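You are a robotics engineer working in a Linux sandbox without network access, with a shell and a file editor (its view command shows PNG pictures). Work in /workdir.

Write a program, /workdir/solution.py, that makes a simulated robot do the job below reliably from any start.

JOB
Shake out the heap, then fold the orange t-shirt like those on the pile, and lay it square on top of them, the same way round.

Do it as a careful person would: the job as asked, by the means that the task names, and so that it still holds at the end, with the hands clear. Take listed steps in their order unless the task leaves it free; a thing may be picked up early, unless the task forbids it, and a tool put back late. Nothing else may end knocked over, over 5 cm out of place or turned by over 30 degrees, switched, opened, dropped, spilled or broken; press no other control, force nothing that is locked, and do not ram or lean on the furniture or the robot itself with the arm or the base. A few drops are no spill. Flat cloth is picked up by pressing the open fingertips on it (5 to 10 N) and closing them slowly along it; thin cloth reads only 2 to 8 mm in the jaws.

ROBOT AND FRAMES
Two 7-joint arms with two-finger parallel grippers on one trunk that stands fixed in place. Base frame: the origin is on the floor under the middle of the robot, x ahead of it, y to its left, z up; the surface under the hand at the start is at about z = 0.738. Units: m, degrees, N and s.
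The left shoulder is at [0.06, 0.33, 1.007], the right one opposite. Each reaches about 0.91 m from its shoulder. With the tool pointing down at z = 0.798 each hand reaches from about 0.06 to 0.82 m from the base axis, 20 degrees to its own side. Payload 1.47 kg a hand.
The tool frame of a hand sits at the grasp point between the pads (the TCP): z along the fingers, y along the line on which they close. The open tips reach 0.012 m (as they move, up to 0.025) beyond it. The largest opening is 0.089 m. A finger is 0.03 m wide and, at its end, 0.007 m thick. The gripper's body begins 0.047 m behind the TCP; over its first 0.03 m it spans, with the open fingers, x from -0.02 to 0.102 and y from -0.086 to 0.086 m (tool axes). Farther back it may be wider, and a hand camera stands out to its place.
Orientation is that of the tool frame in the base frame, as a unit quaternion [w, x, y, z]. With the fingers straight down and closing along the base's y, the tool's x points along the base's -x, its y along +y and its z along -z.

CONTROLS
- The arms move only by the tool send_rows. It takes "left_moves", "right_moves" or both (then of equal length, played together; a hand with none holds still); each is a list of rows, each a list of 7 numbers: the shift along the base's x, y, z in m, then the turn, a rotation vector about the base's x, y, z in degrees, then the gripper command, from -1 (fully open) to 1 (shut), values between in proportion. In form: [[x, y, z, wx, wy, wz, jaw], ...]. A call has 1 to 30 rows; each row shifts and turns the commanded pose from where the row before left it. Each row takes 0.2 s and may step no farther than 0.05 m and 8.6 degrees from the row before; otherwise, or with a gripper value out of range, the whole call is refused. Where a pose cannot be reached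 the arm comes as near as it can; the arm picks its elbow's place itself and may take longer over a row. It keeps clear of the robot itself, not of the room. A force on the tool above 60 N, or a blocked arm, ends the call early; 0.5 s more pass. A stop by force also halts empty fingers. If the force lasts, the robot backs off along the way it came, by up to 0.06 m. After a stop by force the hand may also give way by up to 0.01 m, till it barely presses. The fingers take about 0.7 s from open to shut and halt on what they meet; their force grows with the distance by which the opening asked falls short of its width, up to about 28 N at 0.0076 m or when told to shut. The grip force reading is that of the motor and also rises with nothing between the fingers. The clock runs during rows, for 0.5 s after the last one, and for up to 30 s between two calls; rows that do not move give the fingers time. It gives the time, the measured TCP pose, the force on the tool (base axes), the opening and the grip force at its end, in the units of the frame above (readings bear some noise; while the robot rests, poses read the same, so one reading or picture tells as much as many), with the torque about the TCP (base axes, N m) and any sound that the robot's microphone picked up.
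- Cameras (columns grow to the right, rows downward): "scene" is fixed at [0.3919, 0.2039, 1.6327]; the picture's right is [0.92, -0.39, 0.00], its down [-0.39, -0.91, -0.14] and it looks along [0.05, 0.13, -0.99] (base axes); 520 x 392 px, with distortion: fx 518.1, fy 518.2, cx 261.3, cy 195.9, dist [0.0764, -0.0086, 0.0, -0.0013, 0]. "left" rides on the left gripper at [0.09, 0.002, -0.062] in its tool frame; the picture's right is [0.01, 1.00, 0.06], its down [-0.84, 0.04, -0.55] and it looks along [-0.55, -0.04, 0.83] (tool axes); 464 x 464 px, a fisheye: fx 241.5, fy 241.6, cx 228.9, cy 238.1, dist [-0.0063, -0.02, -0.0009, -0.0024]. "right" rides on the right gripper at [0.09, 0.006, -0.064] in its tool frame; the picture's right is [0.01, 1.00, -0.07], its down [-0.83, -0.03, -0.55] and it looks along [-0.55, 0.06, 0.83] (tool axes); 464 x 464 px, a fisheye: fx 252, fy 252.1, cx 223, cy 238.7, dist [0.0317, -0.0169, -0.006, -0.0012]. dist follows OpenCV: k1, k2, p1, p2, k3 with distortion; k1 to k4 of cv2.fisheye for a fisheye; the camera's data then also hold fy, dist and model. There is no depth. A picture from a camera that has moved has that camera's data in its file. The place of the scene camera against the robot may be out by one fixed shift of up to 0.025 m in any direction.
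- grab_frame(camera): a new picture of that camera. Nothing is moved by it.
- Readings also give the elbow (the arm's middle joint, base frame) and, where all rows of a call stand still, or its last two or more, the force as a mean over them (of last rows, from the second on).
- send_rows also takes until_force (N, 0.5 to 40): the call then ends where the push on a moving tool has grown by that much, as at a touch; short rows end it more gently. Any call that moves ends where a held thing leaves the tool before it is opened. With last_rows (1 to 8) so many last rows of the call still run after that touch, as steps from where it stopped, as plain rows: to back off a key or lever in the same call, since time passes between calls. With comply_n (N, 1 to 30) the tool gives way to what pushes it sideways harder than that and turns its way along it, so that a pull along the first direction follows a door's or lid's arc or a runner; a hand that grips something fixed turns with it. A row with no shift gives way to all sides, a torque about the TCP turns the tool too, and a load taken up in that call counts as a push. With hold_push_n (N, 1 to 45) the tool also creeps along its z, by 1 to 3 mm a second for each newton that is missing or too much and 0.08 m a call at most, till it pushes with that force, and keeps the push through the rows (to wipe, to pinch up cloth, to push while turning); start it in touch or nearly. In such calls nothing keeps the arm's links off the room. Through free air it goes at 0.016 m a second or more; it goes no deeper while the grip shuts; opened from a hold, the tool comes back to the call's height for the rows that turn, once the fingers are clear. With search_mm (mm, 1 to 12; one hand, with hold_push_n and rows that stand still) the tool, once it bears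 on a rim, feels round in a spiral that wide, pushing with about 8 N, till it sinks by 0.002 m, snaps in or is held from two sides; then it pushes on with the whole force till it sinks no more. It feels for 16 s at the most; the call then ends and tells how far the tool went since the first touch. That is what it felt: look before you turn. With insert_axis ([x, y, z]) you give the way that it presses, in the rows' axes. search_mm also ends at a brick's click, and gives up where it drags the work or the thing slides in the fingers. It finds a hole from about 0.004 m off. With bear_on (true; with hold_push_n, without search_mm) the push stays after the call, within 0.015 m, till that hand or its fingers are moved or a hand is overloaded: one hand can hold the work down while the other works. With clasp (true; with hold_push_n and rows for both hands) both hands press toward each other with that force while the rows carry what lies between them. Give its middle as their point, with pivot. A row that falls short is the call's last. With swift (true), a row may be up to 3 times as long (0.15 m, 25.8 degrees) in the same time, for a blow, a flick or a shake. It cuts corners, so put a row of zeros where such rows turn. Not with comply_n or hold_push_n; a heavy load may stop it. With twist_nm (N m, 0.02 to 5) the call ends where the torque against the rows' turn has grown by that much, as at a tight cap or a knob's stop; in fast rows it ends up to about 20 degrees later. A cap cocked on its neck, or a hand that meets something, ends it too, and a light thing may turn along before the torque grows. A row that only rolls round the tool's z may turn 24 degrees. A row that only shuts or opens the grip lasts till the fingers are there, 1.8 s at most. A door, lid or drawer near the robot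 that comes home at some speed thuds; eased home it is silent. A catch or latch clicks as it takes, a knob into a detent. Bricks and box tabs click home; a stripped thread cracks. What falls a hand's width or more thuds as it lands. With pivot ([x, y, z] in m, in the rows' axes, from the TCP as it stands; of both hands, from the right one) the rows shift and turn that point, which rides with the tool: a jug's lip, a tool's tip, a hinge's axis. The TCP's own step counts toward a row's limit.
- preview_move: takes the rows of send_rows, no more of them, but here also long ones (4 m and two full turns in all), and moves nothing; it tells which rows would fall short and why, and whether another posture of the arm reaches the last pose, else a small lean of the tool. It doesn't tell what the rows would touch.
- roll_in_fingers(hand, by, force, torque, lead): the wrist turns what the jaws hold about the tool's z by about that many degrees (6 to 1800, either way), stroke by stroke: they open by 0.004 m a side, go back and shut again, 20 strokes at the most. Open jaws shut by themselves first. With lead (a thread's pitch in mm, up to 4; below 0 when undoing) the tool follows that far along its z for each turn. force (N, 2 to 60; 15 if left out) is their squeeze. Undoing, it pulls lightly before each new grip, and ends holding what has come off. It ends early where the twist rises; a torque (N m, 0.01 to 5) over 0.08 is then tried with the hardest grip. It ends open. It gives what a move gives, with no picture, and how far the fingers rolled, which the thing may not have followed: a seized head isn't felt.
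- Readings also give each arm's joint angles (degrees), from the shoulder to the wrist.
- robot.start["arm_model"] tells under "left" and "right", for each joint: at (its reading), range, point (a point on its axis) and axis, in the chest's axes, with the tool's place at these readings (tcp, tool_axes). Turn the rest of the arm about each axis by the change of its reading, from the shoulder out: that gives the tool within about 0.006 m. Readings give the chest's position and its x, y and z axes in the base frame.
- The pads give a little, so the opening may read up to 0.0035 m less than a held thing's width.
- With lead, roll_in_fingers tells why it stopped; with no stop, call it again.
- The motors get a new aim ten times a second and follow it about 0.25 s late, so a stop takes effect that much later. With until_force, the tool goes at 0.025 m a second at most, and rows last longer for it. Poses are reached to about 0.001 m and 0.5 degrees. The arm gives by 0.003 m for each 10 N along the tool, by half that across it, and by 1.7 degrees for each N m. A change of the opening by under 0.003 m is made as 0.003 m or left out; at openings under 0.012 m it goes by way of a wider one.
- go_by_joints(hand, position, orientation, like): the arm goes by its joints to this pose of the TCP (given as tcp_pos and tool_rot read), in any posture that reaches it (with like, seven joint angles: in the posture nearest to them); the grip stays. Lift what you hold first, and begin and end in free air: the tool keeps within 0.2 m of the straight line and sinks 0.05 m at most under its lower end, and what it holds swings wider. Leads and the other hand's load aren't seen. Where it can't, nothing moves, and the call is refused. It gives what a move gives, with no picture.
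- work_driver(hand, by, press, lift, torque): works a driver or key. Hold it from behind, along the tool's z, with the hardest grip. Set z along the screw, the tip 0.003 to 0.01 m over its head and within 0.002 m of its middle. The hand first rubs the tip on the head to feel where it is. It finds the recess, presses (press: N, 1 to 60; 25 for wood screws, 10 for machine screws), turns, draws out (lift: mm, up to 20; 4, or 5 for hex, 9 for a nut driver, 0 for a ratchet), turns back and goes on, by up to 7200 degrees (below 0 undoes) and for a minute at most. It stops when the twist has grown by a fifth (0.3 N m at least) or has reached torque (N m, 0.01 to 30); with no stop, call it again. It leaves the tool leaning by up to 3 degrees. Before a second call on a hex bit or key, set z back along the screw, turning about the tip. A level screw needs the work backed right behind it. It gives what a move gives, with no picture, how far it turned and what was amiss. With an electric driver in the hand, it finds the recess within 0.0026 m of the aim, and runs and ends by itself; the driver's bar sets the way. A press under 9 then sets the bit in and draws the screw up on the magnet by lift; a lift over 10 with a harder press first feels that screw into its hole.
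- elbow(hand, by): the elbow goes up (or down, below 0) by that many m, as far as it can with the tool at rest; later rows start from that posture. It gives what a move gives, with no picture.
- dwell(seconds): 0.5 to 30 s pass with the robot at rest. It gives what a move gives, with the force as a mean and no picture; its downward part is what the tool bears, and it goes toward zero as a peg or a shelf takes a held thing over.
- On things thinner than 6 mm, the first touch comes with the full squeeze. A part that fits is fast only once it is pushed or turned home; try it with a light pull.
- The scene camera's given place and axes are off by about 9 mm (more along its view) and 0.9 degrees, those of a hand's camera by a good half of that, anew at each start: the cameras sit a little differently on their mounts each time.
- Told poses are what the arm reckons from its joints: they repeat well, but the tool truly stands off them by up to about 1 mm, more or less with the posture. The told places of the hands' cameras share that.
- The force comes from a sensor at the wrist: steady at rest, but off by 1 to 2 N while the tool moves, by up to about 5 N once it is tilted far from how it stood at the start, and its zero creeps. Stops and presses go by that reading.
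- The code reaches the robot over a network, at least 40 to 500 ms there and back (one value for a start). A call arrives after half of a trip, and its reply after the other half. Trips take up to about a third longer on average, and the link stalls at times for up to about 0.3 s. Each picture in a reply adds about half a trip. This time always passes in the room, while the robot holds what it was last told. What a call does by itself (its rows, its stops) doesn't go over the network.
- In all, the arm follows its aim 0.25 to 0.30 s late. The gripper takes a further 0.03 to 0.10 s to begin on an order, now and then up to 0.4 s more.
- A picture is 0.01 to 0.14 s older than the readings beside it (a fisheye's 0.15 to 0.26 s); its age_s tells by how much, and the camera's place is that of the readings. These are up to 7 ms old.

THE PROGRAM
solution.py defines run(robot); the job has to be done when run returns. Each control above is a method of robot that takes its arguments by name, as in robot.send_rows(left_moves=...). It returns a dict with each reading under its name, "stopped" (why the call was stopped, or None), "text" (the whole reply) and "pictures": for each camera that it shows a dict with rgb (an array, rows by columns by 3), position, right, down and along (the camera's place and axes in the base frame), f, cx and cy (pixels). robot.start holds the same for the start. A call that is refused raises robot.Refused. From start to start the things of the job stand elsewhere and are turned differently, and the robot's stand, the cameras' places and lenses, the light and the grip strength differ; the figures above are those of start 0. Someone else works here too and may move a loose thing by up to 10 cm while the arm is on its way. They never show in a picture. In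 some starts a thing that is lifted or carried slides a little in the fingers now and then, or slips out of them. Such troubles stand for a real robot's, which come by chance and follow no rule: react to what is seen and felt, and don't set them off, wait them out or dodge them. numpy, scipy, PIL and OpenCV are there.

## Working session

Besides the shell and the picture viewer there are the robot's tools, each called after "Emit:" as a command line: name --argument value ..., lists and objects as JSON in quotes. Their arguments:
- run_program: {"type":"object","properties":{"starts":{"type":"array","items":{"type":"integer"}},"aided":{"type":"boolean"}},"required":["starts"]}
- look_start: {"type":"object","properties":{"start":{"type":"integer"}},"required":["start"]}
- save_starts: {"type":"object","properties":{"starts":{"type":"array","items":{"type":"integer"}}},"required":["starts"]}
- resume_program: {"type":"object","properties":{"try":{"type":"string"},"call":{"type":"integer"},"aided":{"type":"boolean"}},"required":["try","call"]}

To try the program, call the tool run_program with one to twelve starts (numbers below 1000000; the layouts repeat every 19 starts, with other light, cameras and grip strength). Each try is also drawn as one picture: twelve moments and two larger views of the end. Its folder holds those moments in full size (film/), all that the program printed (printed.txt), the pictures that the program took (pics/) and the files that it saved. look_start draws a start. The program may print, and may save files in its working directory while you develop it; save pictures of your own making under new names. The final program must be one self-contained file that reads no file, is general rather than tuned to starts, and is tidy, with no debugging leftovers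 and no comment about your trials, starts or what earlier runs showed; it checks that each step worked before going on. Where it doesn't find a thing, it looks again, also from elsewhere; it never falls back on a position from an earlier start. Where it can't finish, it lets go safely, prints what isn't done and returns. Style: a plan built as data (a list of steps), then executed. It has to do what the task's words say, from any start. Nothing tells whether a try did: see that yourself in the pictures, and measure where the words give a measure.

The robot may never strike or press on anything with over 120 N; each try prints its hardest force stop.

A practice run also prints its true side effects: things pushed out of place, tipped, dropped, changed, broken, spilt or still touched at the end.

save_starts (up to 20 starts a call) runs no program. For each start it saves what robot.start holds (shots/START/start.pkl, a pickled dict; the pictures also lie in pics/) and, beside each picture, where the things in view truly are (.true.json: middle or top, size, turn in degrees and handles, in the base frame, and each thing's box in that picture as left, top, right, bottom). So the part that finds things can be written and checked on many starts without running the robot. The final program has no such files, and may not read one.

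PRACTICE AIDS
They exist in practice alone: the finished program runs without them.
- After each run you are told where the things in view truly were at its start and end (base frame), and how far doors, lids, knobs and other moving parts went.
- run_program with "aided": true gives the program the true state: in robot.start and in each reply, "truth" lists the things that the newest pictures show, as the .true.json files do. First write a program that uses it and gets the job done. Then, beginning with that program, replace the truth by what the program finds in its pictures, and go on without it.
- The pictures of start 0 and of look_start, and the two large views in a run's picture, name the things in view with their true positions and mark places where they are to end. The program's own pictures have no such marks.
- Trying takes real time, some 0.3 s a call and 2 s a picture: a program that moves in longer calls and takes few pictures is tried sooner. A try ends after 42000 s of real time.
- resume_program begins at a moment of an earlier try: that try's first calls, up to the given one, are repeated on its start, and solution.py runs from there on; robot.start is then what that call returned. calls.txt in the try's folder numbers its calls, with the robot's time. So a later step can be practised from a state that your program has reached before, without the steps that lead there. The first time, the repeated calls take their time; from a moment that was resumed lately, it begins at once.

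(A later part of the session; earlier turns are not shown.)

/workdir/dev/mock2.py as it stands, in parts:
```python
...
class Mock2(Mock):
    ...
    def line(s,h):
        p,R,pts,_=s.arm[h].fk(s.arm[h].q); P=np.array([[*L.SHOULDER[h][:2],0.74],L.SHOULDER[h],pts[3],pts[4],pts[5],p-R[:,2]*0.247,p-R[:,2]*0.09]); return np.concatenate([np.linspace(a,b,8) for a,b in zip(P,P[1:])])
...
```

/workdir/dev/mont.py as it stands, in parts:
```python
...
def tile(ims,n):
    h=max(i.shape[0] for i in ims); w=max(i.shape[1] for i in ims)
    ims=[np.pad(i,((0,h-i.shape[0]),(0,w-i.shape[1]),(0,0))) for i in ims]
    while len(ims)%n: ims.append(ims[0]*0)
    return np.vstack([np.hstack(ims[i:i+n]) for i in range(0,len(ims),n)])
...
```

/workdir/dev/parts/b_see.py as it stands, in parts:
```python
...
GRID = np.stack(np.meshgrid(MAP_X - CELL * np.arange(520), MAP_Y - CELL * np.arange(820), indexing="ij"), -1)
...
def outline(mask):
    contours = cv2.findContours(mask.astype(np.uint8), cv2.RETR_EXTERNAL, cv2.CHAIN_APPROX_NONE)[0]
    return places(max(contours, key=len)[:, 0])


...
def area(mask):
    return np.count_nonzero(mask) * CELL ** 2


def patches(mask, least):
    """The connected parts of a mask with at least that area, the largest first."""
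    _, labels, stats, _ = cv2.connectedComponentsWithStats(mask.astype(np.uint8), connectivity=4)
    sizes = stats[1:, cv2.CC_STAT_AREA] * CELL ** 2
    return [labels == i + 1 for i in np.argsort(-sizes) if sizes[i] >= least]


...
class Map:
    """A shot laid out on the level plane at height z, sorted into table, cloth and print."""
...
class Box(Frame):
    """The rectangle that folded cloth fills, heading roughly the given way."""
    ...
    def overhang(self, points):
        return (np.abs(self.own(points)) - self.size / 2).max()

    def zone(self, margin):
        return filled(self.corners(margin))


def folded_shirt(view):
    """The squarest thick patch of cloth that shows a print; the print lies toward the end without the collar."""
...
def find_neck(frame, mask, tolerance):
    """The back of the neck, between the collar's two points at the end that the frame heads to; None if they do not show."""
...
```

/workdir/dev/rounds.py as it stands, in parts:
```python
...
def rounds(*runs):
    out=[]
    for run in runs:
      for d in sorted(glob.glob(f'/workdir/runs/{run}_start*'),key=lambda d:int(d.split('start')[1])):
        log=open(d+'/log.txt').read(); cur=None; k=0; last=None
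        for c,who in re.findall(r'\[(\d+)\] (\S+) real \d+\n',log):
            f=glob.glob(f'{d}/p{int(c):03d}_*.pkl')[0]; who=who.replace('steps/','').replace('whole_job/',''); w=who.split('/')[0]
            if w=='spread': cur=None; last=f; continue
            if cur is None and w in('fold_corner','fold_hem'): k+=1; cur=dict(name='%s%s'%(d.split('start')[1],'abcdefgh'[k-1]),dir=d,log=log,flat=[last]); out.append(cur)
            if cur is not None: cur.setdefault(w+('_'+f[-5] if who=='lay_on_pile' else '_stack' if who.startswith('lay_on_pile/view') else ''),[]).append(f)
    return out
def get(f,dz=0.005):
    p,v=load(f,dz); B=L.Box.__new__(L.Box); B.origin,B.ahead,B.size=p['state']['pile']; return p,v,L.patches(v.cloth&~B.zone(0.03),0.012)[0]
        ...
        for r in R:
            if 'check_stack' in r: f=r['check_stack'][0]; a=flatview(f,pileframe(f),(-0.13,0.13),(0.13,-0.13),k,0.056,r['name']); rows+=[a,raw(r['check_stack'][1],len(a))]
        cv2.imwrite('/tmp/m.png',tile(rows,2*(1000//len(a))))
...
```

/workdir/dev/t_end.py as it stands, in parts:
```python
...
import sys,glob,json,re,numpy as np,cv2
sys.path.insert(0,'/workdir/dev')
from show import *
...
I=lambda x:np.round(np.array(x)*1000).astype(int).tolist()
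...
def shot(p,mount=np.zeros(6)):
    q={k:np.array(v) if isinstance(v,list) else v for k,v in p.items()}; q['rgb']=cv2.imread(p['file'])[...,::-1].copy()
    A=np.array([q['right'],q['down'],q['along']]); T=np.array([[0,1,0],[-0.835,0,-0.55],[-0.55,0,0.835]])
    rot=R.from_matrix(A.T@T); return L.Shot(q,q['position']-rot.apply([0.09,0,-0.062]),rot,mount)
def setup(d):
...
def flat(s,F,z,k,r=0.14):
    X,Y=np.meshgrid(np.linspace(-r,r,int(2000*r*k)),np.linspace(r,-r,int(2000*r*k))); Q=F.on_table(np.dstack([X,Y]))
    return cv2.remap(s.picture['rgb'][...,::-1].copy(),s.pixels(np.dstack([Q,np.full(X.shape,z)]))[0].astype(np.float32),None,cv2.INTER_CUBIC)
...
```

View /tmp/m.png

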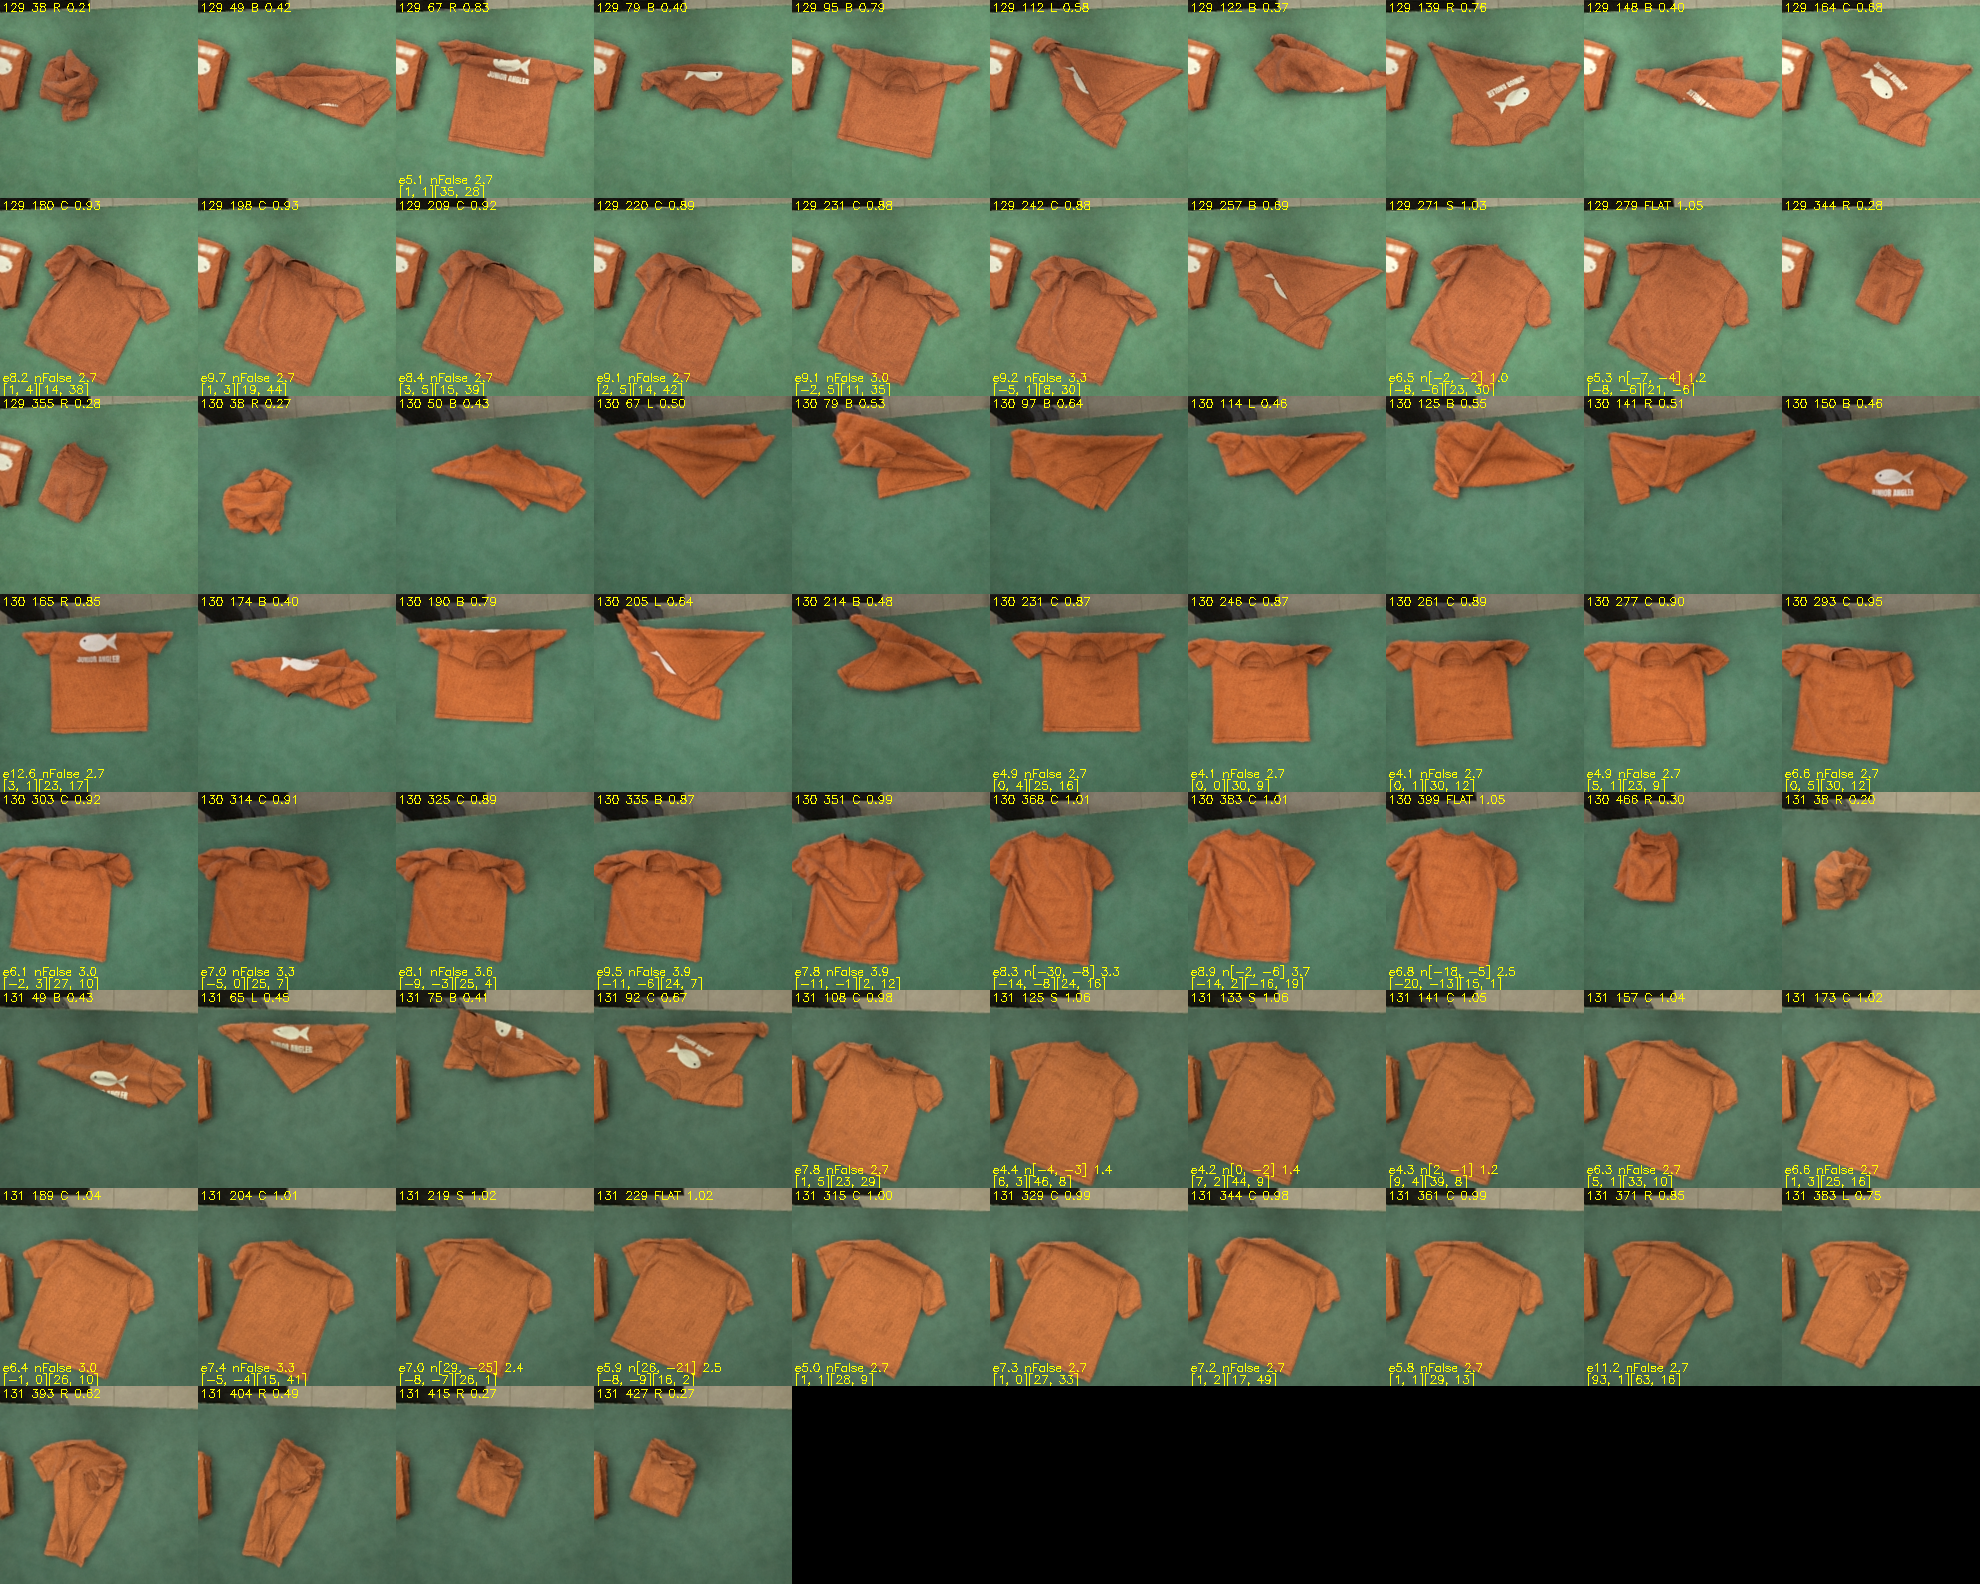

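```bash
cd /workdir; python3 dev/t_spread.py 022 0.26 11 132 133 125 126 127 128 134 135 136
```

```text
132 R B C C S FLAT f f f f f R R B R R R B R B L B R B C S FLAT f f f f f R R B B C R B C C C C C C C S FLAT f f f f f R
133 R R B C S FLAT f f f f f R R R B L B R B C FLAT f f f f f
125 R R B B C R B C S FLAT f f f f f R
126 R R R B R B C S FLAT f f f f f
127 R B C C S FLAT f f f f f R
128 R B B C FLAT f f f f f
134 R B C S S FLAT f f f f f R
135 R R B L B R B C S S C S FLAT f f f f f
136 R B B C R B C S FLAT f f f f f
```

View /tmp/m.png

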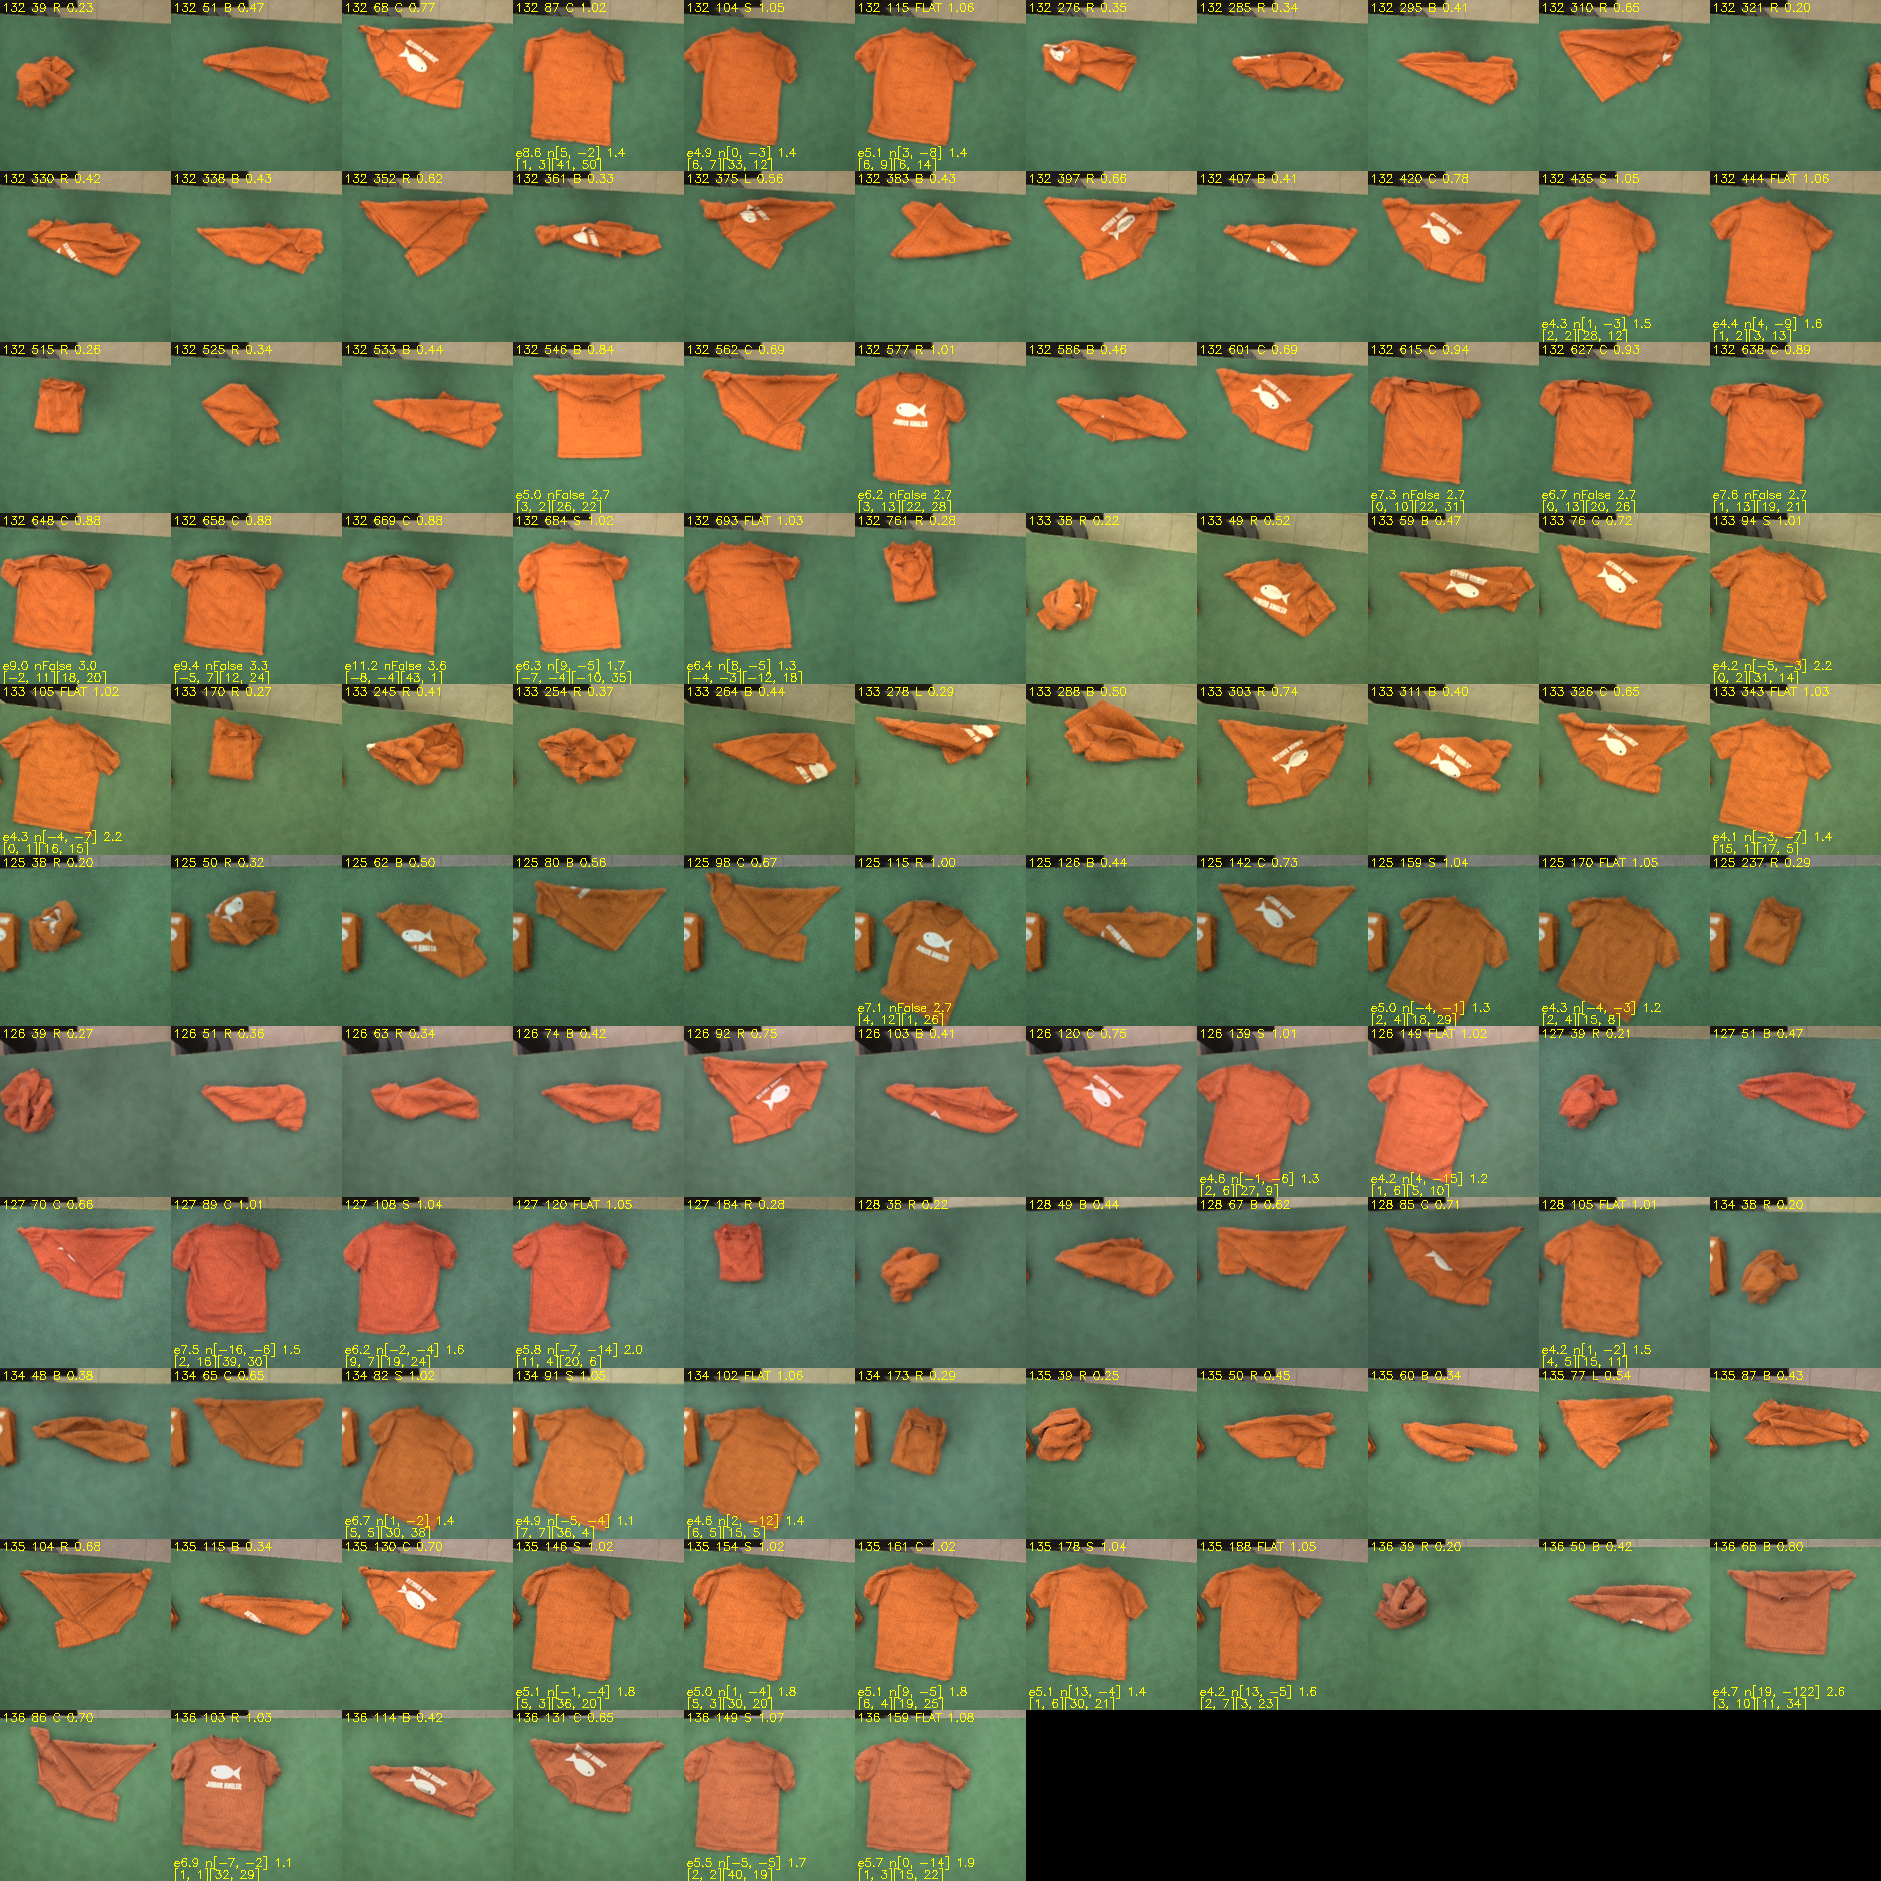

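```bash
cd /workdir; cat > dev/t_pack.py <<'E'
"""t_pack.py RUN k: packet on the table, first and last look at the stack"""
import sys; sys.path.insert(0,'/workdir/dev')
from t_end import *
run,k=sys.argv[1],float(sys.argv[2]); rows=[]
def slant(B,white):
    q=B.own(L.GRID[L.patches(white&B.zone(0.02),0)[0]]); c=np.cov(q.T); return 0.5*np.degrees(np.arctan2(2*c[0,1],c[0,0]-c[1,1])),len(q)*0.04
for d in sorted(glob.glob(f'/workdir/runs/{run}_start*')):
    s=d.split('start')[1]; P,top,mount,piles,stacks=setup(d); table=top-0.036
    for j,pp in enumerate(piles):
        own=[p for p in stacks if p['n']>pp['n'] and (j+1==len(piles) or p['n']<piles[j+1]['n'])]
        if not own: continue
        v0=L.Map(shot(pp,mount),top-0.008); B=L.folded_shirt(v0)
        p=[p for p in P if p['n']<own[0]['n'] and p['position'][2]>1.28][-1]
        m=L.patches(L.Map(shot(p,mount),table+0.005).cloth&~B.zone(0.04),0.012)[0]; K=L.Box(m,170)
        im=flat(shot(p,mount),K,table+0.01,k)[:,::-1].copy(); cv2.putText(im,'%s %d'%(s,p['n']),(3,12),0,0.4,(0,255,255),1)
        neck=L.find_neck(K,m,0.006)
        for x in(-0.055,0.055): cv2.line(im,*[(int((0.14-neck[0]-x-e)*1000*k),int((0.14-neck[1]+L.BELOW_NECK)*1000*k)) for e in(-0.008,0.008)],(255,255,0),1)
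        rows+=[im]+[flat(shot(p,mount),B,top+0.018,k) for p in (own[0],own[-1])]
        print(s,j,'pile %.1f %d'%slant(B,v0.white),'stack %.1f %d'%slant(B,L.Map(shot(own[-1],mount),top+0.022).white))
cv2.imwrite('/tmp/m.png',tile(rows,9))
E
python3 dev/t_pack.py 022 0.78; cp /tmp/m.png /tmp/m2.png; python3 dev/t_end.py 022 1 all
```

```text
125 1 pile 1.0 49 stack 3.6 47
126 1 pile 2.4 47 stack 8.5 45
127 1 pile 2.0 47 stack -2.2 42
128 1 pile 1.7 48 stack 2.9 45
129 1 pile 2.8 48 stack 6.1 42
130 1 pile 2.4 49 stack 3.0 47
131 1 pile 1.7 49 stack -6.5 44
132 1 pile 2.0 47 stack 8.0 42
132 3 pile 1.7 45 stack 6.9 42
133 1 pile 3.3 49 stack 11.1 43
133 2 pile 4.2 46 stack 3.1 46
134 1 pile 2.5 51 stack 3.9 48
135 1 pile 0.8 48 stack 5.5 43
136 1 pile 2.3 50 stack -5.5 45
132 lay 1 over pile: right,collar [2, -2] left,fold [15, -2] box 18 print [-11, -3] 0.91 pile moved [0, 0] 0 [182, 212]
133 lay 1 over pile: right,collar [9, 4] left,fold [4, 3] box 12 print [21, 9] 0.92 pile moved [0, 0] -1 [181, 211]
```

View /tmp/m2.png

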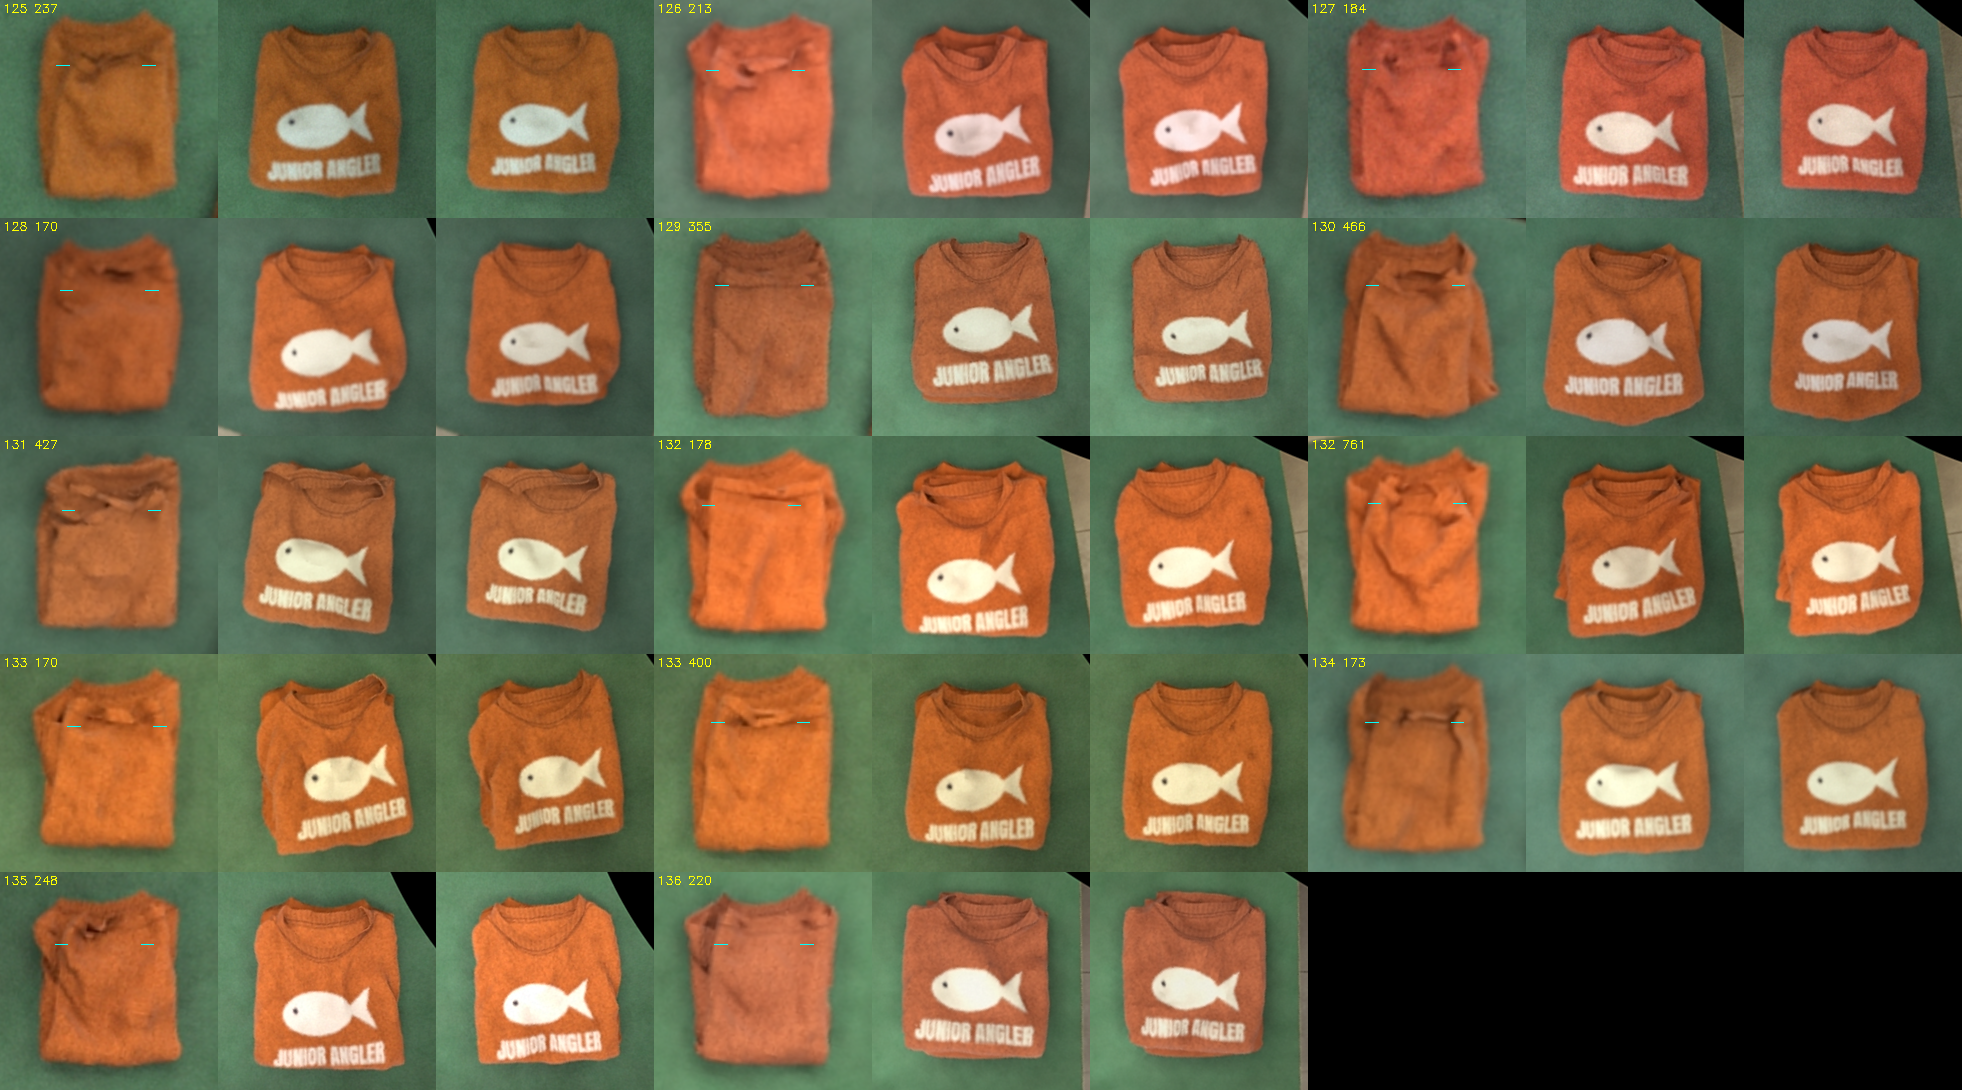

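```bash
cd /workdir; python3 - <<'E'
import sys; sys.path.insert(0,'/workdir/dev')
from t_end import *
from rounds import rounds,get
def rep(n,m):
    K=L.Box(m,170); notes={}; L.note=lambda *a:notes.update({a[0]:a[1:]})
    neck=L.find_neck(K,m,0.008); q=K.own(L.GRID[m])
    w=[np.ptp(q[np.abs(q[:,1]-y)<0.004,0]) for y in(0.07,0,-0.08)]
    print(n,I(K.size),'fill %.3f'%(L.area(m)/K.size.prod()),'over',I(K.overhang(L.outline(m))),'neck',I(neck),'%.1f'%(notes['NECK'][1]*1000),'widths',I(w))
for d in sorted(glob.glob('/workdir/runs/022_start*')):
    s=d.split('start')[1]; P,top,mount,piles,stacks=setup(d); table=top-0.036
    for j,pp in enumerate(piles):
        own=[p for p in stacks if p['n']>pp['n'] and (j+1==len(piles) or p['n']<piles[j+1]['n'])]
        if not own: continue
        B=L.folded_shirt(L.Map(shot(pp,mount),top-0.008))
        p=[p for p in P if p['n']<own[0]['n'] and p['position'][2]>1.28][-1]
        rep(s,L.patches(L.Map(shot(p,mount),table+0.005).cloth&~B.zone(0.04),0.012)[0])
for r in rounds('019'):
    if 'check_stack' in r: rep(r['name'],get(r['lay_on_pile'][0])[2])
E
```

```text
125 [174, 228] fill 0.989 over 11 neck [4, 111] 1.3 widths [172, 180, 171]
126 [176, 221] fill 0.991 over 11 neck [10, 105] 1.6 widths [183, 179, 171]
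127 [175, 220] fill 0.982 over 10 neck [7, 106] 1.8 widths [184, 169, 171]
128 [177, 213] fill 0.984 over 11 neck [0, 102] 2.0 widths [170, 182, 168]
129 [172, 225] fill 0.983 over 10 neck [-2, 109] 1.6 widths [171, 175, 167]
130 [192, 225] fill 0.951 over 12 neck [2, 109] 2.5 widths [162, 188, 206]
131 [179, 211] fill 0.979 over 9 neck [-3, 100] 2.8 widths [172, 181, 178]
132 [193, 221] fill 0.968 over 13 neck [15, 106] 1.1 widths [203, 189, 175]
132 [174, 225] fill 0.977 over 12 neck [0, 108] 2.1 widths [185, 166, 166]
133 [176, 214] fill 0.974 over 12 neck [-10, 102] 1.6 widths [185, 172, 169]
133 [175, 222] fill 0.986 over 12 neck [3, 107] 1.2 widths [168, 178, 173]
134 [178, 224] fill 0.984 over 13 neck [3, 108] 2.2 widths [174, 177, 175]
135 [178, 213] fill 0.995 over 10 neck [6, 103] 1.7 widths [184, 172, 182]
136 [182, 212] fill 0.977 over 12 neck [-1, 102] 1.8 widths [195, 181, 169]
86a [180, 215] fill 0.987 over 9 neck [5, 104] 3.8 widths [183, 177, 175]
88a [178, 214] fill 0.989 over 12 neck [5, 102] 1.8 widths [174, 178, 178]
88b [177, 219] fill 0.984 over 12 neck [0, 104] 1.8 widths [184, 176, 175]
89a [178, 213] fill 0.983 over 11 neck [4, 102] 1.5 widths [179, 181, 167]
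89b [182, 205] fill 0.981 over 13 neck [10, 97] 1.9 widths [176, 188, 174]
89c [178, 207] fill 0.942 over 12 neck [-4, 98] 1.3 widths [189, 171, 156]
90a [197, 213] fill 0.958 over 12 neck [6, 102] 1.3 widths [206, 198, 172]
90b [190, 209] fill 0.969 over 13 neck [-1, 99] 2.6 widths [198, 186, 174]
92a [177, 215] fill 0.987 over 12 neck [8, 103] 1.0 widths [181, 168, 171]
92b [177, 209] fill 0.965 over 11 neck [-1, 101] 1.5 widths [182, 176, 156]
94a [179, 219] fill 0.991 over 9 neck [7, 105] 1.5 widths [180, 178, 178]
94b [172, 209] fill 0.991 over 13 neck [8, 99] 1.1 widths [174, 168, 170]
95a [181, 219] fill 0.986 over 13 neck [10, 104] 2.1 widths [182, 178, 178]
95b [169, 216] fill 0.985 over 9 neck [-6, 104] 1.8 widths [159, 170, 175]
97a [179, 214] fill 0.982 over 11 neck [-3, 103] 1.4 widths [196, 173, 173]
99a [183, 213] fill 0.978 over 11 neck [5, 101] 2.2 widths [180, 187, 176]
99b [180, 216] fill 0.986 over 14 neck [2, 104] 1.4 widths [184, 180, 174]
100a [177, 210] fill 0.992 over 11 neck [-4, 101] 2.3 widths [178, 174, 176]
100b [186, 211] fill 0.977 over 14 neck [2, 99] 2.9 widths [191, 186, 176]
104a [179, 210] fill 0.981 over 13 neck [13, 99] 1.6 widths [187, 177, 175]
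104b [184, 207] fill 0.987 over 11 neck [-4, 100] 1.1 widths [190, 182, 188]
104c [172, 206] fill 0.981 over 13 neck [-3, 97] 1.7 widths [177, 168, 173]
112a [189, 221] fill 0.989 over 10 neck [-5, 107] 1.7 widths [182, 193, 187]
112b [187, 221] fill 0.974 over 13 neck [-1, 106] 1.7 widths [195, 188, 171]
```

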